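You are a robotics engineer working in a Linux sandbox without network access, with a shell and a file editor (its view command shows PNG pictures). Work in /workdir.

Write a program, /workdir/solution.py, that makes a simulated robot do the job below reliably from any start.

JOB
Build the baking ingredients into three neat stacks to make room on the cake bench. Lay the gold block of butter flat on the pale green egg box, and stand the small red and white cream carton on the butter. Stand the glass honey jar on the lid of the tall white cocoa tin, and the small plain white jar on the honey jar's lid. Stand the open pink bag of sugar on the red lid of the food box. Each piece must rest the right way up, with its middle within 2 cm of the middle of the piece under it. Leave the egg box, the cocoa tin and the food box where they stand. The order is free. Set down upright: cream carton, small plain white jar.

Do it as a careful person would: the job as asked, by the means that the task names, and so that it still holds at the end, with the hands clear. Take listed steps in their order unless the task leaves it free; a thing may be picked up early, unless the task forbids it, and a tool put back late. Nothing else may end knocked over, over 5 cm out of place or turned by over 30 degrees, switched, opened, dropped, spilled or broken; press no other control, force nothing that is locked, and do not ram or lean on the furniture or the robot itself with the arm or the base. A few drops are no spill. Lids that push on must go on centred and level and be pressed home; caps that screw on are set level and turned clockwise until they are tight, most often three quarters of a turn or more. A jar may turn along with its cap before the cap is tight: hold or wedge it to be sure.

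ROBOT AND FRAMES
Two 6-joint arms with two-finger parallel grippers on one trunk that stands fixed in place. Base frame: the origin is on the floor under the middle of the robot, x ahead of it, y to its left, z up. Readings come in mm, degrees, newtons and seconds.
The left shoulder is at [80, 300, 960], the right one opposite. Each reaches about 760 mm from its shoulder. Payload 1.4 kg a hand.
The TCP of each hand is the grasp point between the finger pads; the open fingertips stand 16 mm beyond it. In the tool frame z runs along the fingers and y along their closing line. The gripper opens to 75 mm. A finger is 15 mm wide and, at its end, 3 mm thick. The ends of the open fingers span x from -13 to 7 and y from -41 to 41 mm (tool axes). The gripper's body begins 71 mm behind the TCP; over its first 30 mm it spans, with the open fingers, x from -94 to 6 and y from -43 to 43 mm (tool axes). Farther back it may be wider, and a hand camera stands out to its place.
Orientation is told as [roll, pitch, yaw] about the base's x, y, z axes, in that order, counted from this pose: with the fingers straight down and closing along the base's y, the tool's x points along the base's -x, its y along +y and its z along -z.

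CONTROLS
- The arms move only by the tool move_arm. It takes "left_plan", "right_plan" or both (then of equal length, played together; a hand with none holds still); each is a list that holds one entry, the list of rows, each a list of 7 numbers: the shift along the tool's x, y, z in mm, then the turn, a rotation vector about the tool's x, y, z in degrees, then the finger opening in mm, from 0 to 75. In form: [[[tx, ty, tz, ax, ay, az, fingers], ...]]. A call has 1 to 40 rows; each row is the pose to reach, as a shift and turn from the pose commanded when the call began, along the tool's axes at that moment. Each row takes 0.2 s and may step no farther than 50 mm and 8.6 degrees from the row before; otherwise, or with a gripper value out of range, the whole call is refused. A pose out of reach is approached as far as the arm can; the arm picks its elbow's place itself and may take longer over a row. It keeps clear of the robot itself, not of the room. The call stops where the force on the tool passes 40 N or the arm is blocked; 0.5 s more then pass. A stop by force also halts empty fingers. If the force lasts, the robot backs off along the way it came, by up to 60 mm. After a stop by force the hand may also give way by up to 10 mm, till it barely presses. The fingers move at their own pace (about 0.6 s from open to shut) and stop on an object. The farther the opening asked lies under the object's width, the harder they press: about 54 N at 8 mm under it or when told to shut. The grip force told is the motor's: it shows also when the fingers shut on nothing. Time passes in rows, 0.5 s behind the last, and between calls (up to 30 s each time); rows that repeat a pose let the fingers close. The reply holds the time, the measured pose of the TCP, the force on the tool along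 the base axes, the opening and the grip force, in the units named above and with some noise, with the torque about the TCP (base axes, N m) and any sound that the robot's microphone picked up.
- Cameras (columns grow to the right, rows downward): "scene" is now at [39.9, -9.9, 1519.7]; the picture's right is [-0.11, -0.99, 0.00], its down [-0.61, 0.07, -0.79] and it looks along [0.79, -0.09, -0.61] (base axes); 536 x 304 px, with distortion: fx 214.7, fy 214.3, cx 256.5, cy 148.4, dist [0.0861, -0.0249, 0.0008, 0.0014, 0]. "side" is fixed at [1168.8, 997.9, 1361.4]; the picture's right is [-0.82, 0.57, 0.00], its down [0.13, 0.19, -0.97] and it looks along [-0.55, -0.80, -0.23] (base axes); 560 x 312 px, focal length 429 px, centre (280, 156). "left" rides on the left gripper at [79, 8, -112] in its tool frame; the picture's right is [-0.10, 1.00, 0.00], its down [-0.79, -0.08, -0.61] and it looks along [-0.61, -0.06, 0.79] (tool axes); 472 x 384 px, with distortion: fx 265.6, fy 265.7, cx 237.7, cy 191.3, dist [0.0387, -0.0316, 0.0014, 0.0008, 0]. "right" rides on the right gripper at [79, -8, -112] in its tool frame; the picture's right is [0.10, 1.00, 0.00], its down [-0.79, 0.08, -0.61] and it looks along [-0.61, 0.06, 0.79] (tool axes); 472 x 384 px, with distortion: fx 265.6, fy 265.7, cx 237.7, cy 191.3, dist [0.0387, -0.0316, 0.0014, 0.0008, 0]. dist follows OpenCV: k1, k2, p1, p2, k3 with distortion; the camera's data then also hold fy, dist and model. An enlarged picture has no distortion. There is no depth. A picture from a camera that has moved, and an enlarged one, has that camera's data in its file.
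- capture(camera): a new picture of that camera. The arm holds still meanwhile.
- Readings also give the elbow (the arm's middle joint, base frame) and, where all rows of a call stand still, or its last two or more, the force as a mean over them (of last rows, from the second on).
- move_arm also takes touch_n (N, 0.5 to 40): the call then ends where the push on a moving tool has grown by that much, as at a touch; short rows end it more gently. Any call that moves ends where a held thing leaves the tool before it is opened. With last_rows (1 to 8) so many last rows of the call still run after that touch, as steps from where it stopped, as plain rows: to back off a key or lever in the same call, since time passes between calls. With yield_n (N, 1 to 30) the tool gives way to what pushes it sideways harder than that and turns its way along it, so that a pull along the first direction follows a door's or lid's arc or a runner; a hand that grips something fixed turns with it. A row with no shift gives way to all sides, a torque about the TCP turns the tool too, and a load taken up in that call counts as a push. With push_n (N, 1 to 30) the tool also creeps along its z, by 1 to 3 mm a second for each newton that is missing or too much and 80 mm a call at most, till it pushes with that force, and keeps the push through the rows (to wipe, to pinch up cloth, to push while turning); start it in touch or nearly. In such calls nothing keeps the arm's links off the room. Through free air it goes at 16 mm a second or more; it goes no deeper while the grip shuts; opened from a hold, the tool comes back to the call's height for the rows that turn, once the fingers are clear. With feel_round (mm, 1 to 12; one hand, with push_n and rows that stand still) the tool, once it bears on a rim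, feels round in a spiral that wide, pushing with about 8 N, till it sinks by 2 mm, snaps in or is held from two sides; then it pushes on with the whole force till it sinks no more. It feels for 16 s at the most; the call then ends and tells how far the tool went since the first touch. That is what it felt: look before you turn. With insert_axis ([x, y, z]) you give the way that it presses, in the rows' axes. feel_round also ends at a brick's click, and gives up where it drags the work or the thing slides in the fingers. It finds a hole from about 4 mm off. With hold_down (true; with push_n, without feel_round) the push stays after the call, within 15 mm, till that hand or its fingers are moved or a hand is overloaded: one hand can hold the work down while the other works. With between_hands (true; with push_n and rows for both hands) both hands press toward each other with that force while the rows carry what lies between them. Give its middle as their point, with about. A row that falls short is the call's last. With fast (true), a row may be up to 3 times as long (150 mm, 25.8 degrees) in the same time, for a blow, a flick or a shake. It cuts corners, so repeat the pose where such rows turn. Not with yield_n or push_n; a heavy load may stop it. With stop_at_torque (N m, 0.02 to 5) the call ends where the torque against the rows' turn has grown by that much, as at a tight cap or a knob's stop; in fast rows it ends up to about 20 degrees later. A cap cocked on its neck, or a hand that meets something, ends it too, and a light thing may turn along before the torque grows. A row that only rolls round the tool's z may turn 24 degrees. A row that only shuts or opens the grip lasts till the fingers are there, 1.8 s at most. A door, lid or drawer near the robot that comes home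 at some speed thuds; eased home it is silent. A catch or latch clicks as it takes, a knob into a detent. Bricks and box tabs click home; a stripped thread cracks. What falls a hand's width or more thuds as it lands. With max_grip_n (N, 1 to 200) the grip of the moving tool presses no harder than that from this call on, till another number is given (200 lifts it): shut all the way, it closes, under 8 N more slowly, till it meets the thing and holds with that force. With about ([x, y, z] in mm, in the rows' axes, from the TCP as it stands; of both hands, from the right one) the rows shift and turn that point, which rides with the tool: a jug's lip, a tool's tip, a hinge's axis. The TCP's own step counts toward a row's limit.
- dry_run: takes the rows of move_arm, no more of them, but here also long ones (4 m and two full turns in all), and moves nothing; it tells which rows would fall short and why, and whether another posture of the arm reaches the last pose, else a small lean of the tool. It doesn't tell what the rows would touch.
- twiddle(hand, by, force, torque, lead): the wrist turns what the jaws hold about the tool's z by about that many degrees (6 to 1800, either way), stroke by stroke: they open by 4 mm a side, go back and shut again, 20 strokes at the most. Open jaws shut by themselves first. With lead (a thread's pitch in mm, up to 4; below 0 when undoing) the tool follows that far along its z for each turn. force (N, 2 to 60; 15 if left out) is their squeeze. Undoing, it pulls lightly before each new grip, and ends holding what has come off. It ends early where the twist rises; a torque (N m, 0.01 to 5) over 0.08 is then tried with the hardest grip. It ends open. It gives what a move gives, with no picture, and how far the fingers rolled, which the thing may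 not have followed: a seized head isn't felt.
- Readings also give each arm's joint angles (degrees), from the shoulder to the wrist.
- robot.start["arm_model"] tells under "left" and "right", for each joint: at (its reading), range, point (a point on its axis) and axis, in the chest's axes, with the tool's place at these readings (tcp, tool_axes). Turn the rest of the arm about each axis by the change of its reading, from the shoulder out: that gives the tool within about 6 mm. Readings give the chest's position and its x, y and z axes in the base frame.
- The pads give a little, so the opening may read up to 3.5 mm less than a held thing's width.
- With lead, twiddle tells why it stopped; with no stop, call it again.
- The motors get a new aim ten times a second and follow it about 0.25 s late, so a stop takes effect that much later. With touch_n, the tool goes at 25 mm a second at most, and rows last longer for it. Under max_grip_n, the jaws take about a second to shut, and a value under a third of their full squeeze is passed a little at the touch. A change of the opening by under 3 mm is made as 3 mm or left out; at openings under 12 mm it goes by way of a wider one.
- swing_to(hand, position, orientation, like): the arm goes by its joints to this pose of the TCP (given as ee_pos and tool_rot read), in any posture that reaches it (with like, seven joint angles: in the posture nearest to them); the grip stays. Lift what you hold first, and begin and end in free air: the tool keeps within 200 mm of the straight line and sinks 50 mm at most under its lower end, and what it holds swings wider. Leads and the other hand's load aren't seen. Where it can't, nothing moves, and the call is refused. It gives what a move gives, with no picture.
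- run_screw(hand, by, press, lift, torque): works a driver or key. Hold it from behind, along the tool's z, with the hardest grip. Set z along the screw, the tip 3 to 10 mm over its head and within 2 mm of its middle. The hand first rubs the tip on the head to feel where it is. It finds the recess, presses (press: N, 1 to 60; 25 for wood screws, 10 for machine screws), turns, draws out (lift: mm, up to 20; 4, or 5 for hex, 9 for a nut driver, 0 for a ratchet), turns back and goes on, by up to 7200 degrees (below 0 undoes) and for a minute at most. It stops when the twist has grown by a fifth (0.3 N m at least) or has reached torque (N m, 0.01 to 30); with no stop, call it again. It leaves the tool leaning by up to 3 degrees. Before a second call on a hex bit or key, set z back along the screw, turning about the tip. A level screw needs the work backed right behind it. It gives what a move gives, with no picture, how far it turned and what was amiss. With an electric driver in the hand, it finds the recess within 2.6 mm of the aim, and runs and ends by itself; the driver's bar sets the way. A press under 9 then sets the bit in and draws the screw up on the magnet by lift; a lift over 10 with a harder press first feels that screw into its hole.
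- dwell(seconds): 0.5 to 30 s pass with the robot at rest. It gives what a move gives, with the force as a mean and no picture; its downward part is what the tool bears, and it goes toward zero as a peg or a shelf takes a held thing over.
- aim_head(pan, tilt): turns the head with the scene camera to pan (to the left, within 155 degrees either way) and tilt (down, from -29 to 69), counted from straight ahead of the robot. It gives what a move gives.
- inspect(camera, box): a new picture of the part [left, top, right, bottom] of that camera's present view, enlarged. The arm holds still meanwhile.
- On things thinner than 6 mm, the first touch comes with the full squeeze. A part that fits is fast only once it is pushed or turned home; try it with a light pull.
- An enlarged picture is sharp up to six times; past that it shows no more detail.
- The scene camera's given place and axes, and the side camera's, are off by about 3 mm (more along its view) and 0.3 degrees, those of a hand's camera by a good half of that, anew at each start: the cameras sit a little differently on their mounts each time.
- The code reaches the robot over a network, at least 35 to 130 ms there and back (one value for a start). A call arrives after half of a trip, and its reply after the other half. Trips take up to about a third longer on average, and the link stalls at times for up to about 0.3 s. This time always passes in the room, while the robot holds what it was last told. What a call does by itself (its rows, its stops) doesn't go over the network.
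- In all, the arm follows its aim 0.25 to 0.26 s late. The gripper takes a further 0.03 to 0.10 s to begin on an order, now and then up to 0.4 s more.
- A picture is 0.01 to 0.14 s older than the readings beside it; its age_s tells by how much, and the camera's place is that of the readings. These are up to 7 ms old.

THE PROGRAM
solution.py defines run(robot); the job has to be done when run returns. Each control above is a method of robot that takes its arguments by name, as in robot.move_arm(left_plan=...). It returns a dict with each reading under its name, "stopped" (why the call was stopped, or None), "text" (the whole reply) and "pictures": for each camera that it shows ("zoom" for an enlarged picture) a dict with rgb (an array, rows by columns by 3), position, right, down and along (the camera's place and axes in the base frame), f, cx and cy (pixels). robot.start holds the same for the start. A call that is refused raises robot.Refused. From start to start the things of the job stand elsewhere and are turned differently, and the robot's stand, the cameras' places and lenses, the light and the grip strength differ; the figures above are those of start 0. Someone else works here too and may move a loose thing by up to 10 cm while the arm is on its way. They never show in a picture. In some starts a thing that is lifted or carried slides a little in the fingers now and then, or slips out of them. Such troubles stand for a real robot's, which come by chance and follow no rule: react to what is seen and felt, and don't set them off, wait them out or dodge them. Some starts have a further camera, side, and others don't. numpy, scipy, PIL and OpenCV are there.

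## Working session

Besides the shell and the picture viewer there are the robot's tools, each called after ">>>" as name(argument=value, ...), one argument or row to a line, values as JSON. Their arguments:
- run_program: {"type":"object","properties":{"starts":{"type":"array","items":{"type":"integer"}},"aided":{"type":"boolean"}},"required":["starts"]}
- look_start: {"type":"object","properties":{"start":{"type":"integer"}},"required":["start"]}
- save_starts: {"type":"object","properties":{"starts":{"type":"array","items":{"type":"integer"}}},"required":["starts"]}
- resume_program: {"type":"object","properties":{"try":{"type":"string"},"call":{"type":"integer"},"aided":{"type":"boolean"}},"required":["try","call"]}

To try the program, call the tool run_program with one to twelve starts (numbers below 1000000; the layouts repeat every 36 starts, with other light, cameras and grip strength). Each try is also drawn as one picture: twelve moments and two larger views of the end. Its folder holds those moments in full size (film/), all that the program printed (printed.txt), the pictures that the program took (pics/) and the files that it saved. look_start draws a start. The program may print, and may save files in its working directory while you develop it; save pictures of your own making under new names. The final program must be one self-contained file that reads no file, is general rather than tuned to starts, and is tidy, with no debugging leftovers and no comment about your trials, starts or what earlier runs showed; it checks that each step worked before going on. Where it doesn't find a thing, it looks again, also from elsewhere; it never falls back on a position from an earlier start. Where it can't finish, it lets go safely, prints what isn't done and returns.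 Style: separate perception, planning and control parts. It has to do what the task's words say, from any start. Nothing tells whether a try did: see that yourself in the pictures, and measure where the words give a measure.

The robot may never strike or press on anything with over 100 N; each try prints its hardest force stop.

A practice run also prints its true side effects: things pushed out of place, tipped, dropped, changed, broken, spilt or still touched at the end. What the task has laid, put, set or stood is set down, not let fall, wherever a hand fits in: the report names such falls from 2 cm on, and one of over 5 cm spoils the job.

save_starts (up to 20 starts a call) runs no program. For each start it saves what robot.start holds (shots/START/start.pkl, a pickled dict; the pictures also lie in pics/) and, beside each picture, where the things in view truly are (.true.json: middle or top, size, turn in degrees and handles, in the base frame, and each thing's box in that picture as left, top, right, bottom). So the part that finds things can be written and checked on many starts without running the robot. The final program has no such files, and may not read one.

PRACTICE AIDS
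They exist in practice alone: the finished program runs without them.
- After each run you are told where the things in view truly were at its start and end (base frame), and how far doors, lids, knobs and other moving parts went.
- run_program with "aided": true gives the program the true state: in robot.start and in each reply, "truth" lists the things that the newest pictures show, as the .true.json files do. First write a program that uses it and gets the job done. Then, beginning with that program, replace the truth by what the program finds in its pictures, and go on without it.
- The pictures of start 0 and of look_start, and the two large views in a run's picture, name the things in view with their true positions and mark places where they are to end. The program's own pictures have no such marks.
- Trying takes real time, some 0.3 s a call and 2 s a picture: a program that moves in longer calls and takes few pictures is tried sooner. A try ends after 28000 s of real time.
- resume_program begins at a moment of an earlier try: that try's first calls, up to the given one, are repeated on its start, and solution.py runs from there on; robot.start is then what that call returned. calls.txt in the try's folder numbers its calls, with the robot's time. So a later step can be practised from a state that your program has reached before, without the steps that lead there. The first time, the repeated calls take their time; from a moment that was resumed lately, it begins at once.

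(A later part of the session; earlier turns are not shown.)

```bash
cd /workdir; for s in 9 36 39 47; do echo "=== $s"; grep -E "CAL|SEARCH|MOVE|CLOSE|Trying|Giving|Not done|stands on|! |Trace|Error" runs/023_start$s/log.txt | cut -c1-250 | head -48; done
```

```text
=== 9
[  61.3 #43] CAL 9 [ 0.5  0.6  0.3 -1.6  1.3  4.1 -5.2  6.3 -0.6  0.  -0.1]
[ 119.5 #71] CAL 9 [ 0.6  0.7  0.2 -1.2  1.6 -1.9 -2.2  7.7 -2.1  0.1 -0.1]
[ 119.5 #82] SEARCH food  0.75 [-1.6  5.6  0. ]0d | egg b 0.31 [-1.4  4.4  0. ]0d | cream 0.31 [-1.1  3.7  0. ]-2d | bag o 0.26 [-1.4  4.5  0. ]-1d | butte 0.57 [-1.9  5.4  0. ]0d | cocoa 0.45 [-1.9  5.3  0. ] | honey 0.09 [112.5 -79.  128.5] | small
[ 119.5 #82] MOVE bag of sugar:left grip[75. 18. 80.] pick[577.6 -41.3 985.   -0.6] place[ 692.    22.9 1053.   -24. ] cost 5.6
Trying again: the honey jar has been moved.
[ 157.9 #99] MOVE bag of sugar:left grip[75. 18. 80.] pick[577.6 -41.3 985.   -0.6] place[ 692.    22.9 1053.   -24. ] cost 5.6
[ 168.7 #107] CLOSE bag of sugar left [-1.4  3.7  0. ]-1d lat -0.8 edges 0.42
      ! stopped stopped in row 13 (left hand): the held thing left the tool; the commanded pose is now the measured one
Trying again: the bag of sugar slipped out of the fingers.
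[ 198.3 #126] MOVE bag of sugar:right grip[75. 18. 85.] pick[572.4 -41.5 985.   -1.3] place[ 692.     8.3 1053.    24. ] cost 4.2
[ 208.6 #134] CLOSE bag of sugar right [-1.6  4.9  0. ]-0d lat 0.8 edges 0.40
[ 242.3 #152] MOVE butter:left grip[26.  0. 80.] pick[528.1 148.3 936.    0.1] place[ 675.6  261.4 1006.    48. ] cost 4.9
[ 251.0 #160] CLOSE butter left [-1.9  7.4  0. ]0d lat 1.1 edges 0.66
[ 290.4 #186] MOVE cream carton:left grip[75.  0. 75.] pick[528.9 271.7 985.  -42.6] place[ 673.2  265.3 1094.5    0. ] cost 2.3
[ 300.0 #193] CLOSE cream carton left [-0.7  4.2  0. ]-2d lat 0.7 edges 0.44
      ! stopped stopped in row 12 (left hand): the held thing left the tool; the commanded pose is now the measured one
Trying again: the cream carton slipped out of the fingers.
[ 329.7 #210] MOVE cream carton:left grip[75.  0. 75.] pick[540.  268.3 985.  -43.9] place[ 673.2  265.3 1094.5    0. ] cost 2.4
[ 339.5 #217] CLOSE cream carton left [-0.3  4.1  0. ]-1d lat 1.1 edges 0.45
[ 374.6 #237] MOVE small jar:right grip[27.  0. 80.] pick[ 579.2 -224.3  937.     0. ] place[ 681.5 -206.9 1163.5    6. ] cost 5.2
[ 386.3 #249] CLOSE small jar right [-0.8  5.8  0. ] lat 0.1 edges 0.18
Trying again: the honey jar has been moved.
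[ 425.7 #271] MOVE small jar:right grip[27.  0. 80.] pick[ 579.2 -226.7  937.     0. ] place[ 681.8 -206.9 1163.5    6. ] cost 5.3
[ 433.5 #279] CLOSE small jar right [-0.8  3.7  0. ] lat -1.7 edges 0.18
Trying again: the honey jar has been moved.
[ 475.0 #303] MOVE small jar:right grip[27.  0. 80.] pick[ 579.2 -229.7  937.     0. ] place[ 680.1 -204.3 1163.5    6. ] cost 5.0
[ 483.4 #311] CLOSE small jar right [-0.8  3.   0. ] lat -2.4 edges 0.16
      ! heard thud
[ 517.8 #334] MOVE None
The bag of sugar stands on the food box, 2 mm from its middle.
The butter stands on the egg box, 5 mm from its middle.
The cream carton stands on the butter, 6 mm from its middle.
The honey jar stands on the cocoa tin, 5 mm from its middle.
The small jar stands on the honey jar, 7 mm from its middle.
=== 36
[  60.0 #42] CAL 9 [ 0.4  0.7 -0.3 -0.5  1.2 -0.7 -3.   0.7 -0.5 -0.1  0.2]
[ 117.9 #70] CAL 9 [ 0.3  1.1 -0.1  0.9  1.3 -1.8  2.2  4.9 -1.7  0.1 -0.1]
[ 117.9 #80] SEARCH food  0.57 [0.2 1.6 0. ]1d | egg b 0.29 [0.6 2.3 0. ]0d | cream 0.40 [-0.1  2.6  0. ]-1d | bag o 0.41 [-0.9  0.9  0. ]0d | butte 0.47 [-0.9  2.6  0. ]0d | cocoa 0.30 [-2.1  2.4  0. ] | honey 0.22 [0.8 0.7 0. ] | small 0.18 [-3.   
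[ 117.9 #80] MOVE honey jar:right grip[50.  0. 75.] pick[ 541.8 -210.3  960.    12. ] place[ 674.9 -297.6 1088.5    0. ] cost 0.0
[ 144.8 #89] CLOSE honey jar right [0.5 2.3 0. ] lat 1.7 edges 0.28
[ 176.6 #110] MOVE bag of sugar:right grip[75.  0. 85.] pick[525.1 -84.1 985.    0. ] place[ 709.8  -88.4 1053.    18. ] cost 0.9
[ 187.5 #121] CLOSE bag of sugar right [-0.9  2.1  0. ]0d lat 1.2 edges 0.38
[ 224.9 #144] MOVE small jar:right grip[27.  0. 80.] pick[ 577.  -327.6  937.    -6. ] place[ 679.  -299.3 1163.5    0. ] cost 6.5
[ 232.9 #154] CLOSE small jar right [-3.1  1.6  0. ] lat -0.8 edges 0.15
[ 268.1 #178] MOVE None
The bag of sugar stands on the food box, 3 mm from its middle.
Not done: the butter does not stand on the middle of the egg box.
Not done: the cream carton does not stand on the middle of the butter.
The honey jar stands on the cocoa tin, 4 mm from its middle.
The small jar stands on the honey jar, 2 mm from its middle.
=== 39
[  62.0 #46] CAL 8 [ 0.1  0.7 -0.4 -3.2  0.3  0.1 -7.2 -1.7 -3.1  0.1 -0.4]
[ 120.2 #74] CAL 9 [-0.   1.2 -0.2  3.8  0.8 -0.8 20.4 -1.  -6.6 -0.  -0.7]
[ 120.2 #88] SEARCH food  0.69 [ 8.6 -2.6  0. ]-0d | egg b LOST | cream 0.43 [ 5.3 -1.6  0. ]-4d | bag o 0.36 [ 5.7 -1.8  0. ]-1d | butte 0.52 [ 7. -1.  0.]0d | cocoa 0.28 [ 6. -3.  0.] | honey 0.34 [ 7.4 -2.6  0. ] | small 0.14 [ 4. -2.  0.]
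Giving up: there is no clear way.
Not done: the bag of sugar does not stand on the middle of the food box.
Not done: the butter does not stand on the middle of the egg box.
Not done: the cream carton does not stand on the middle of the butter.
Not done: the honey jar does not stand on the middle of the cocoa tin.
Not done: the small jar does not stand on the middle of the honey jar.
=== 47
[  59.8 #40] CAL 9 [ 0.2  0.7  0.3  2.2  0.5  0.7 14.5 -3.2 -4.  -0.1 -0.2]
[ 116.6 #68] CAL 9 [ 0.2  0.5  0.5  3.5 -0.  -2.2 20.8 -3.  -4.4 -0.2 -0.1]
[ 116.6 #76] SEARCH food  0.87 [ 3.9 -0.9  0. ]0d | egg b 0.34 [ 2.4 -2.5  0. ]-1d | cream 0.60 [ 2.1 -1.9  0. ]2d | bag o 0.43 [ 3.1 -1.9  0. ]-0d | butte 0.45 [ 3.9 -0.4  0. ]0d | cocoa 0.41 [ 2.9 -1.1  0. ] | honey 0.10 [4.5 0.  0. ] | small 0.37 
[ 116.6 #76] MOVE honey jar:right grip[50.  0. 70.] pick[ 552.5 -163.   960.    18. ] place[ 679.9 -338.1 1088.5   -6. ] cost 0.0
[ 139.3 #84] CLOSE honey jar right [ 5.2 -2.2  0. ] lat -2.3 edges 0.28
[ 171.3 #103] MOVE bag of sugar:right grip[75.  0. 85.] pick[558.1 -50.9 985.   -0.4] place[ 713.9  -40.9 1053.    24. ] cost 1.2
[ 179.7 #111] CLOSE bag of sugar right [ 3.1 -4.4  0. ]-0d lat -2.5 edges 0.35
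[ 212.8 #129] MOVE small jar:right grip[27.  0. 80.] pick[ 583.  -281.5  937.     0. ] place[ 679.9 -339.6 1163.5   -6. ] cost 3.2
[ 220.2 #137] CLOSE small jar right [ 3.  -4.4  0. ] lat -2.9 edges 0.20
Trying again: the honey jar has been moved.
[ 260.9 #162] MOVE small jar:right grip[27.  0. 80.] pick[ 582.6 -286.   937.     0. ] place[ 679.9 -339.4 1163.5   -6. ] cost 2.8
[ 269.0 #170] CLOSE small jar right [ 2.6 -4.1  0. ] lat -3.1 edges 0.22
Trying again: the honey jar has been moved.
[ 309.3 #194] MOVE small jar:right grip[27.  0. 75.] pick[ 585.6 -292.   937.     0. ] place[ 680.4 -339.1 1163.5   -6. ] cost 4.9
[ 316.7 #202] CLOSE small jar right [ 3.6 -1.5  0. ] lat -0.5 edges 0.21
Trying again: the honey jar has been moved.
[ 355.8 #226] MOVE small jar:right grip[27.  0. 75.] pick[ 587.1 -293.5  937.     0. ] place[ 679.9 -339.4 1163.5   -6. ] cost 5.7
[ 363.6 #234] CLOSE small jar right [ 3.1 -1.5  0. ] lat -0.0 edges 0.22
Trying again: the honey jar has been moved.
[ 405.1 #260] MOVE small jar:right grip[27.  0. 75.] pick[ 590.1 -295.4  937.    -6. ] place[ 680.4 -339.1 1163.5   -6. ] cost 8.5
[ 412.4 #268] CLOSE small jar right [ 3.  -1.7  0. ] lat -0.2 edges 0.20
Trying again: the honey jar has been moved.
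[ 450.3 #290] MOVE small jar:right grip[27.  0. 75.] pick[ 593.1 -295.4  937.    -6. ] place[ 679.9 -339.4 1163.5   -6. ] cost 12.1
[ 458.7 #299] CLOSE small jar right [ 3.1 -1.4  0. ] lat 0.0 edges 0.18
Trying again: the honey jar has been moved.
[ 498.9 #323] MOVE small jar:right grip[27.  0. 75.] pick[ 593.5 -297.4  937.    -6. ] place[ 680.2 -339.3 1163.5   -6. ] cost 12.8
[ 506.9 #332] CLOSE small jar right [ 2.5 -1.4  0. ] lat 0.0 edges 0.19
Trying again: the honey jar has been moved.
[ 544.4 #354] MOVE small jar:right grip[27.  0. 75.] pick[ 593.5 -295.9  937.    -6. ] place[ 680.1 -339.3 1163.5   -6. ] cost 12.8
[ 551.7 #362] CLOSE small jar right [ 2.5 -1.9  0. ] lat 0.0 edges 0.19
Trying again: the honey jar has been moved.
[ 589.0 #384] MOVE small jar:right grip[35.  0. 40.] pick[ 594.6 -295.4  945.     0. ] place[ 570.6 -299.3  945.     0. ] cost 0.0 PARK
[ 606.8 #393] CLOSE small jar right [ 3.6 -1.9  0. ] lat -0.5 edges 0.26
[ 638.6 #417] MOVE small jar:right grip[35.  0. 85.] pick[ 572.9 -298.8  945.     0. ] place[ 679.8 -339.3 1171.5   -6. ] cost 0.4
[ 646.5 #425] CLOSE small jar right [ 2.9 -2.7  0. ] lat -0.8 edges 0.24
Trying again: the honey jar has been moved.
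[ 685.8 #447] MOVE small jar:right grip[35.  0. 85.] pick[ 573.4 -299.7  945.     0. ] place[ 679.9 -339.4 1171.5   -6. ] cost 0.5
[ 694.2 #455] CLOSE small jar right [ 2.4 -1.7  0. ] lat 0.0 edges 0.24
Trying again: the honey jar has been moved.
[ 734.3 #478] MOVE small jar:right grip[27.  0. 80.] pick[ 574.9 -301.2  937.     0. ] place[ 680.1 -339.3 1163.5   -6. ] cost 0.5
[ 742.5 #486] CLOSE small jar right [ 2.9 -3.7  0. ] lat -2.5 edges 0.21
Trying again: the honey jar has been moved.
[ 783.1 #510] MOVE small jar:right grip[27.  0. 80.] pick[ 577.4 -300.8  937.     0. ] place[ 680.  -339.4 1163.5   -6. ] cost 0.6
[ 792.6 #519] CLOSE small jar right [ 2.4 -1.8  0. ] lat -1.1 edges 0.20
Trying again: the honey jar has been moved.
[ 833.9 #543] MOVE small jar:right grip[27.  0. 80.] pick[ 577.9 -298.2  937.     0. ] place[ 679.6 -339.1 1163.5   -6. ] cost 0.6
[ 842.4 #551] CLOSE small jar right [ 2.9 -4.1  0. ] lat -2.9 edges 0.20
Trying again: the honey jar has been moved.
```

```bash
cd /workdir; ls; ls src dev runs | head -120; wc -l src/*
```

```text
dev
pics
runs
shots
solution.py
src
start0
tmp
dev:
__pycache__
build.py
calib1.py
calib2.py
calib3.py
core.py
design.py
ed.py
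exp.py
exp2.py
fast.py
fitbag.py
kin.py
mkbag.py
mkfit.py
mkmodels.py
mkviews.py
mock.py
mock2.py
mont.py
recs.py
spy.py
tarm.py
tarm2.py
tarm3.py
tbag.py
tbag2.py
tbag3.py
tbias.py
tcal.py
tcol.py
tcol2.py
tcrop.py
tdbg.py
tedge.py
tend.py
tfind.py
thold.py
thold2.py
tlat.py
tlat2.py
tmask.py
tplan.py
tplan2.py
tplay.py
tplay2.py
tplay3.py
tpnp.py
tre.py
treach.py
tscene.py
tshape.py
tshape2.py
tsm.py
tsug.py
tsug2.py
twide.py
twide2.py
twide3.py
twide4.py
util.py
xlib.py

runs:
003_start0
004_start5
004_start8
005_start5
005_start8
006_start5
006_start8
007_start21
008_start0
008_start1
008_start10
008_start11
008_start2
008_start3
008_start4
008_start5
008_start6
008_start7
008_start8
008_start9
009_start10
009_start4
009_start8
010_start1
010_start5
010_start7
011_start1
011_start2
011_start5
011_start7
012_start1
013_start1
014_start1
015_start1
016_start1
017_start1
018_start1
019_start0
019_start1
019_start2
019_start3
019_start4
019_start5
020_start10
020_start11
020_start6
020_start7
020_start8
020_start9
021_start12
021_start13
021_start15
021_start16
021_start18
021_start20
  193 src/10_geometry.py
  185 src/20_things.py
   98 src/30_pictures.py
   57 src/40_colour.py
  138 src/42_outline.py
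  101 src/44_find.py
  114 src/50_calib.py
  150 src/55_eyes.py
  292 src/60_planning.py
  211 src/70_control.py
  160 src/80_job.py
 1699 total
```

```bash
cd /workdir; cat src/0*.py src/10_geometry.py src/20_things.py src/30_pictures.py 2>/dev/null
```

```text
"""Build the baking ingredients into three stacks.

Parts: geometry, the things, perception, planning, control, the job.
Lengths are in mm and angles in degrees. A stance is the pose of a hand as
(x, y, z, heading, lean, roll): lean 0 points the fingers down, lean 90 points them level
along the heading.
"""
import itertools
from dataclasses import dataclass, field, replace

import cv2
import numpy as np
from scipy.optimize import least_squares
from scipy.spatial.transform import Rotation

SIDES = {"left": 1, "right": -1}


class Trouble(Exception):
    """A step did not work."""


class Mishap(Trouble):
    """A step did not work because something slipped or was moved."""


# ======================================================================================
# Geometry
# ======================================================================================

X, Y, Z = np.eye(3)
FINGERS_DOWN = np.diag([-1.0, 1.0, -1.0])


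def turn(axis, degrees):
    """Rotation matrices about one unit axis."""
    angle = np.radians(degrees)[..., None, None]
    cross = np.cross(np.eye(3), axis)
    return np.eye(3) + np.sin(angle) * cross + (1 - np.cos(angle)) * (cross @ cross)


def frame(position, rotation=np.eye(3)):
    position = np.asarray(position, float)
    result = np.zeros(np.broadcast_shapes(position.shape[:-1], rotation.shape[:-2]) + (4, 4))
    result[..., :3, :3], result[..., :3, 3], result[..., 3, 3] = rotation, position, 1
    return result


def nudge(six):
    """The frame of a shift followed by a rotation vector."""
    return frame(six[:3], Rotation.from_rotvec(six[3:], degrees=True).as_matrix())


def six_of(frames):
    turns = Rotation.from_matrix(frames[..., :3, :3]).as_rotvec(degrees=True)
    return np.concatenate([frames[..., :3, 3], turns], axis=-1)


def carry(frames, points):
    """Points given in each of the frames, in the frames' parent."""
    return points @ np.swapaxes(frames[..., :3, :3], -1, -2) + frames[..., None, :3, 3]


def stance_frames(stances):
    stances = np.asarray(stances, float)
    heading, lean, roll = np.moveaxis(stances[..., 3:], -1, 0)
    return frame(stances[..., :3], turn(Z, heading) @ turn(Y, -lean) @ FINGERS_DOWN @ turn(Z, roll))


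def direction(degrees):
    return np.stack([np.cos(np.radians(degrees)), np.sin(np.radians(degrees))], axis=-1)


def bearing(vectors):
    return np.degrees(np.arctan2(vectors[..., 1], vectors[..., 0]))


def wrap(degrees, period=360):
    return (degrees + period / 2) % period - period / 2


def length(vectors):
    return np.linalg.norm(vectors, axis=-1)


def unit(vectors):
    return vectors / np.maximum(length(vectors), 1e-9)[..., None]


class Kinematics:
    """One arm as its motors see it: a turning pillar, three hinges in a plane, and a wrist."""

    def __init__(self, model, chest):
        used = [i for i, (low, high) in enumerate(model["range"]) if high > low]
        self.used = used
        self.at = np.array(model["at"])[used]
        self.limits = np.array(model["range"])[used]
        self.points = carry(chest, np.array(model["point"])[used])
        self.axes = unit(np.array(model["axis"])[used] @ chest[:3, :3].T)
        tool_axes = Rotation.from_matrix(np.array(model["tool_axes"]).T).as_matrix()
        self.tool = chest @ frame(model["tcp"], tool_axes)

        pillar, shoulder, elbow, wrist, swing, roll = self.points
        crossing = swing + self.axes[4] * ((roll - swing) @ self.axes[4])
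        self.pillar = pillar[:2]
        self.shoulder = np.array([shoulder[2], length(shoulder[:2] - self.pillar)])
        self.crossing = carry(np.linalg.inv(self.tool), crossing[None])
        self.links = length(np.diff([shoulder, elbow, wrist, crossing], axis=0))
        self.signs = np.sign([self.axes[0, 2], 1, 1, 1, -self.axes[4] @ self.tool[:3, 0],
                              -self.axes[5] @ self.tool[:3, 2]])
        self.zero = self.at - self.signs * self._angles(self.tool)[0]

    def _chain(self, joints):
        """How each link has moved from the model's posture."""
        moves = []
        for i, (point, axis) in enumerate(zip(self.points, self.axes)):
            rotation = turn(axis, joints[..., i] - self.at[i])
            moves.append(frame(point - rotation @ point, rotation))
        return list(itertools.accumulate(moves, np.matmul))

    def forward(self, joints):
        return self._chain(joints)[-1] @ self.tool

    def skeleton(self, joints):
        """Where the joints are."""
        return np.concatenate([carry(link, point[None]) for link, point in zip(self._chain(joints), self.points)], -2)

    def levers(self, joints, point):
        """For each joint, the lever of a weight that hangs at a point of the tool."""
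        chain = self._chain(joints)
        axes = np.stack([link[..., :3, :3] @ axis for link, axis in zip(chain, self.axes)], -2)
        return np.cross(axes, carry(chain[-1] @ self.tool, point[None]) - self.skeleton(joints))[..., 2]

    def inverse(self, frames):
        """Joint angles, and by how many mm the arm could stretch further."""
        angles, slack = self._angles(frames)
        return self.zero + self.signs * angles, slack

    def _angles(self, frames):
        upper, fore, link = self.links
        crossing = carry(frames, self.crossing)[..., 0, :]
        out = crossing[..., :2] - self.pillar
        yaw = bearing(out)
        hand = turn(Z, -yaw) @ frames[..., :3, :3] @ FINGERS_DOWN
        pitch = bearing(hand[..., [2, 0], 2])
        swing = -np.degrees(np.arcsin(np.clip(hand[..., 1, 2], -1, 1)))
        roll = bearing(hand[..., 1, [1, 0]])
        span = np.stack([crossing[..., 2], length(out)], -1) + link * direction(pitch) - self.shoulder
        reach = length(span)

        def corner(a, b, opposite):
            return np.degrees(np.arccos(np.clip((a * a + b * b - opposite ** 2) / (2 * a * b), -1, 1)))

        lift = bearing(span) - corner(upper, reach, fore)
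        bend = 180 - corner(upper, fore, reach)
        return np.stack([yaw, lift, bend, pitch - lift - bend, swing, roll], -1), upper + fore - reach


class ArmModel:
    """The kinematics with what the motors miss: joint errors, droop, and the seats of the arm and its camera."""

    SPREAD = np.array([0.6, 0.5, 0.6, 2.8, 1.5, 2.0,     # joint offsets
                       0.4, 0.8, 0.4, 0.4, 0.5, 0.3,     # their growth over 100 degrees
                       12.0, 6.0, 4.0, 0.15, 0.2, 0.05,  # seat of the arm
                       1.2, 1.2, 2.2, 0.17, 0.17, 0.17,  # seat of the hand camera
                       0.1])                             # droop of the wrist
    LEAN, DROOP = -0.85, 0.38
    PLAY = np.array([0.17, 0.03, 0.02, 0.03, 0.08, 0.06])

    def __init__(self, kinematics, errors=np.zeros(len(SPREAD))):
        self.kinematics = kinematics
        self.offsets, self.growth = errors[:6], errors[6:12] / 100
        foot = kinematics.points[0]
        self.seat = frame(foot, turn(Y, self.LEAN)) @ nudge(errors[12:18]) @ frame(-foot)
        self.camera_seat, self.droop = nudge(errors[18:24]), self.DROOP + errors[24]

    def _offsets(self, joints, frames):
        lever = np.sum(frames[..., :2, 2] * unit(frames[..., :2, 3] - self.kinematics.pillar), axis=-1)
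        return self.offsets + self.growth * (joints - self.kinematics.at) + self.droop * lever[..., None] * np.eye(6)[3]

    def correction(self, joints, play):
        """The frame that takes read poses to true ones in this posture."""
        read = self.kinematics.forward(joints)
        true = self.seat @ self.kinematics.forward(joints + play + self._offsets(joints, read))
        return true @ np.linalg.inv(read)

    def solve(self, frames):
        """The readings of the joints that truly put the tool there, and the room that is left."""
        joints, slack = self.kinematics.inverse(np.linalg.inv(self.seat) @ frames)
        joints = joints - self._offsets(joints, frames)
        low, high = self.kinematics.limits.T
        to_limit = np.minimum(joints - low, high - joints).min(axis=-1)
        return joints, np.minimum(slack, 3 * to_limit)


# ======================================================================================
# The things
# ======================================================================================

COUNTER_Z, COUNTER_THICKNESS = 910.0, 30.0
WELL_CENTRED = 13.0


@dataclass(frozen=True, eq=False)
class Kind:
    """A thing as level outlines from foot to top, and the ways in which it may be held."""

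    name: str
    rings: tuple          # (height, half length, half width, corner radius, colour up to the next ring)
    symmetry: float       # the turn after which it looks the same; 0 if round
    label: tuple = ()     # half length and half width of a label on top
    crumple: tuple = ()   # how far a paper rim strays outward and upward, in even steps round it
    blank: bool = False   # whether its side shows nothing to follow
    weight: float = 0.0   # newtons, roughly
    squeeze: float = 0.0
    grip_heights: tuple = ()
    grip_backs: tuple = (0,)

    @property
    def outlines(self):
        return np.array([ring[:4] for ring in self.rings], float)

    @property
    def height(self):
        return self.rings[-1][0]

    @property
    def footprint(self):
        return self.outlines[np.argmax(self.outlines[:, 2]), 1:]

    def width_at(self, height):
        return 2 * np.interp(height, self.outlines[:, 0], self.outlines[:, 2])


def round_rings(*rings):
    return tuple((height, radius, radius, radius, colour) for height, radius, colour in rings)


BUTTER = Kind("butter", ((0, 49.5, 30, 2, "gold"), (39.5, 49.5, 30, 2, "gold")), 180,
              weight=2.4, squeeze=30, grip_heights=(22, 26), grip_backs=(0, 10, 20))
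EGG_BOX = Kind("egg box", ((0, 62, 38, 18, None), (34, 72, 47, 10, None), (34.1, 78, 53, 1, "green"),
                           (36, 78, 53, 1, "green"), (36.1, 76, 52, 12, "green"), (64, 71.5, 47.5, 14, "green"),
                           (70, 64.5, 40.5, 10, "green")), 180, label=(58, 35))
CARTON = Kind("cream carton", ((0, 27.5, 27.5, 2, "print"), (123.5, 27.5, 27.5, 2, "red"),
                               (123.6, 12.5, 12.5, 12.5, "gold"), (136, 12.5, 12.5, 12.5, "gold")), 90,
              weight=3.9, squeeze=40, grip_heights=(75, 90, 100))
COCOA_TIN = Kind("cocoa tin", round_rings((0, 38.5, "white"), (111.5, 38.5, "gold"), (111.6, 41.5, "gold"),
                                          (128.5, 41.5, "gold")), 0)
HONEY_JAR = Kind("honey jar", round_rings((0, 32, "amber"), (5, 34, "glass"), (53, 34, "amber"), (67, 34, "amber"),
                                          (84, 27, "gold"), (84.1, 29.5, "gold"), (98, 29.5, "gold")), 0,
                 weight=5.8, squeeze=50, grip_heights=(50, 58))
SMALL_JAR = Kind("small jar", round_rings((0, 25.5, "white"), (57, 25.5, "white"), (57.1, 29, "white"),
                                          (70, 29, "plain")), 0,
                 blank=True, weight=1.4, squeeze=35, grip_heights=(35, 27, 45, 61))
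FOOD_BOX = Kind("food box", ((0, 74, 38, 15, None), (50, 78, 42, 18, "red"), (50.1, 84, 48.5, 28, "red"),
                             (64, 84, 48.5, 28, "red"), (68, 80, 44.5, 24, "red")), 180)
SUGAR = Kind("bag of sugar", ((0, 41.5, 25.5, 12, "pink"), (10, 45, 29.5, 14, "pink"), (60, 46, 32, 15, "pink"),
                              (112, 45, 31.9, 17, "pink"), (143.5, 41.5, 30, 16, "white")), 180,
             crumple=((-3, -1, 4, 2, -1, -2, -3, -2, -1, 4, 4, 3, 3, 4, 4, 2, 0, 0),
                      (-1, 7, 3, -3, -6, -5, -3, 4, 7, 1, -6, -5, 1, 5, 7, 3, -2, -7)),
             weight=10.0, squeeze=50, grip_heights=(75, 85, 95), grip_backs=(0, 10, 18))

KINDS = (FOOD_BOX, EGG_BOX, CARTON, SUGAR, BUTTER, COCOA_TIN, HONEY_JAR, SMALL_JAR)
RESTS_ON = {SUGAR: FOOD_BOX, BUTTER: EGG_BOX, CARTON: BUTTER, HONEY_JAR: COCOA_TIN, SMALL_JAR: HONEY_JAR}


def outline_distance(points, half_length, half_width, corner):
    """Signed distance from a rectangle with rounded corners."""
    u = np.abs(points[..., 0]) - half_length + corner
    v = np.abs(points[..., 1]) - half_width + corner
    return np.hypot(np.maximum(u, 0), np.maximum(v, 0)) + np.minimum(np.maximum(u, v), 0) - corner


def outline_points(half_length, half_width, corner, per_side=5, per_corner=9):
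    """Points round a rectangle with rounded corners, anticlockwise."""
    signs = np.array([[1, 1], [-1, 1], [-1, -1], [1, -1]])
    centres = signs * [half_length - corner + 0.01, half_width - corner + 0.01]
    arcs = [centre + corner * direction(90 * i + np.linspace(0, 90, per_corner)) for i, centre in enumerate(centres)]
    sides = [np.linspace(arcs[i][-1], arcs[(i + 1) % 4][0], per_side + 1)[1:-1] for i in range(4)]
    return np.concatenate([part for pair in zip(arcs, sides) for part in pair])


@dataclass(frozen=True, eq=False)
class Thing:
    """A thing and the frame of the middle of its foot."""

    kind: Kind
    pose: np.ndarray

    @staticmethod
    def standing(kind, xy, yaw, foot=COUNTER_Z):
        return Thing(kind, frame([xy[0], xy[1], foot], turn(Z, yaw)))

    @property
    def xy(self):
        return self.pose[:2, 3]

    @property
    def yaw(self):
        return float(bearing(self.pose[:2, 0]))

    @property
    def foot(self):
        return self.pose[2, 3]

    @property
    def top(self):
        return self.foot + self.kind.height

    @property
    def middle(self):
        return self.pose[:3, 3] + self.pose[:3, 2] * self.kind.height / 2

    def turned(self, degrees):
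        return Thing(self.kind, self.pose @ frame(np.zeros(3), turn(Z, degrees)))

    def local(self, points):
        return (points - self.pose[:3, 3]) @ self.pose[:3, :3]

    def contains(self, points, depth):
        points = self.local(points)
        height, outlines = points[..., 2], self.kind.outlines
        sizes = (np.interp(height, outlines[:, 0], outlines[:, i]) for i in (1, 2, 3))
        return (outline_distance(points, *sizes) < -depth) & (height > depth) & (height < self.kind.height - depth)

    def distance(self, points):
        """Distance from the upright prism round the thing."""
        points = self.local(points)
        beside = outline_distance(points, *self.kind.footprint)
        beyond = np.abs(points[..., 2] - self.kind.height / 2) - self.kind.height / 2
        return np.hypot(np.maximum(beside, 0), np.maximum(beyond, 0)) + np.minimum(np.maximum(beside, beyond), 0)


@dataclass
class Bench:
    """What is known of the counter: its front edge as x = edge[0] + edge[1] * y, and the things on it."""

    edge: np.ndarray
    things: dict = field(default_factory=dict)

    def depth(self, points):
        """How far behind the front edge."""
        return points[..., 0] - self.edge[0] - self.edge[1] * points[..., 1]

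    def distance(self, points):
        """Distance from the counter or the nearest thing."""
        counter = np.hypot(np.minimum(self.depth(points), 0), np.maximum(points[..., 2] - COUNTER_Z, 0))
        return np.min([counter] + [thing.distance(points) for thing in self.things.values()], axis=0)

    @property
    def missing(self):
        return [kind for kind in KINDS if kind not in self.things]

    def others(self, *kinds):
        return [thing for kind, thing in self.things.items() if kind not in kinds]

    def with_thing(self, thing):
        return Bench(self.edge, {**self.things, thing.kind: thing})

    def without(self, *kinds):
        return Bench(self.edge, {thing.kind: thing for thing in self.others(*kinds)})

    def off_centre(self, kind):
        """How far a piece is from the middle of what it belongs on; infinite if it is not on it."""
        piece, support = self.things.get(kind), self.things.get(RESTS_ON[kind])
        if piece is None or support is None or abs(piece.foot - support.top) > 8:
            return np.inf
        return length(piece.xy - support.xy)

    def is_stacked(self, kind):
        """Whether a thing is a stack's base, or stands well on the finished part of its stack."""
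        if kind not in RESTS_ON:
            return kind in self.things
        return self.off_centre(kind) < WELL_CENTRED and self.is_stacked(RESTS_ON[kind])

    def is_covered(self, kind):
        thing = self.things[kind]
        return any(thing.distance(other.pose[:3, 3]) < 8 and other.foot > thing.foot + 20 for other in self.others(kind))


# ======================================================================================
# Perception: pictures
# ======================================================================================

@dataclass
class Picture:
    """A picture without distortion and the frame of the camera that took it."""

    rgb: np.ndarray
    pose: np.ndarray
    focal: float
    centre: np.ndarray
    valid: np.ndarray

    @staticmethod
    def of(data):
        rgb = np.ascontiguousarray(data["rgb"])
        valid = np.full(rgb.shape[:2], 255, np.uint8)
        focal, centre = data["f"], np.array([data["cx"], data["cy"]]) - 0.5
        if "dist" in data:
            lens = np.array([[focal, 0, centre[0]], [0, data["fy"], centre[1]], [0, 0, 1]])
            ideal = np.array([[focal, 0, centre[0]], [0, focal, centre[1]], [0, 0, 1]])
            rgb, valid = (cv2.undistort(image, lens, np.array(data["dist"]), None, ideal) for image in (rgb, valid))
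        axes = Rotation.from_matrix(np.array([data["right"], data["down"], data["along"]]).T).as_matrix()
        return Picture(rgb, frame(data["position"], axes), focal, centre, valid == 255)

    @property
    def eye(self):
        return self.pose[:3, 3]

    def project(self, points):
        """Pixels of points; those behind the camera land far outside."""
        local = (points - self.eye) @ self.pose[:3, :3]
        pixels = self.focal * local[..., :2] / np.maximum(local[..., 2:], 1.0) + self.centre
        return np.where(local[..., 2:] > 1.0, np.clip(pixels, -1e4, 1e4), -1e4)

    def rays(self, pixels):
        """Lines of sight in the camera's own axes."""
        return np.concatenate([(pixels - self.centre) / self.focal, np.ones(pixels.shape[:-1] + (1,))], -1)

    def sees(self, pixels):
        return sample(self.valid.view(np.uint8), pixels) > 0

    def without_spheres(self, centres, radii):
        valid = self.valid.astype(np.uint8)
        depths = (centres - self.eye) @ self.pose[:3, 2]
        sizes = self.focal * radii * length(centres - self.eye) / np.maximum(depths, 50) ** 2
        for pixel, size in zip(self.project(centres).astype(int).tolist(), sizes):
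            cv2.circle(valid, pixel, int(size) + 1, 0, -1)
        return replace(self, valid=valid > 0)

    def from_above(self, image, points):
        """An image of this picture's size, spread over a level grid of points."""
        origin = points[0, 0]
        local = self.pose[:3, :3].T @ np.array([points[0, 1] - origin, points[1, 0] - origin, origin - self.eye]).T
        to_pixels = np.vstack([self.focal * local[:2] + np.outer(self.centre, local[2]), local[2]])
        rows, columns = points.shape[:2]
        ahead = np.arange(columns) * local[2, 0] + np.arange(rows)[:, None] * local[2, 1] + local[2, 2] > 1
        spread = cv2.warpPerspective(image, to_pixels, (columns, rows), flags=cv2.INTER_LINEAR | cv2.WARP_INVERSE_MAP)
        spread[~ahead] = 0
        return spread


def sample(image, pixels):
    """The image at these pixels, zero outside it."""
    flat = pixels.reshape(-1, 2).astype(np.float32)
    padded = np.pad(flat, ((0, 1024 - len(flat) % 1024), (0, 0))).reshape(-1, 1024, 2)
    values = cv2.remap(image, padded, None, cv2.INTER_LINEAR)
    return values.reshape((-1,) + image.shape[2:])[:len(flat)].reshape(pixels.shape[:-1] + image.shape[2:])


def blur(image, sigma):
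    return cv2.GaussianBlur(image, (0, 0), sigma)


def grid(xs, ys, z):
    x, y = np.meshgrid(xs, ys, indexing="ij")
    return np.stack([x, y, np.full(x.shape, z)], -1)


def stitch(tiles):
    """Join enlarged parts of one camera's view into one picture."""
    focal = np.median([tile.focal for tile in tiles])
    corners = np.array([tile.rays(np.array([[0, 0], tile.valid.shape[::-1]]))[:, :2] for tile in tiles]) * focal
    low, high = corners[:, 0].min(0), corners[:, 1].max(0)
    size = tuple(int(n) for n in np.ceil(high - low))
    total = np.zeros(size[::-1] + (4,), np.float32)
    for tile in tiles:
        scale = focal / tile.focal
        shift = -low - scale * tile.centre
        rows, columns = (np.minimum(np.arange(n), np.arange(n)[::-1]) for n in tile.valid.shape)
        weight = np.outer(rows, columns).astype(np.float32)[..., None]
        layer = np.concatenate([tile.rgb * weight, weight], -1)
        total += cv2.warpAffine(layer, np.array([[scale, 0, shift[0]], [0, scale, shift[1]]]), size)
    rgb = np.clip(total[..., :3] / np.maximum(total[..., 3:], 1e-3) + 0.5, 0, 255).astype(np.uint8)
    return Picture(rgb, tiles[0].pose, focal, -low, total[..., 3] > 50)
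```

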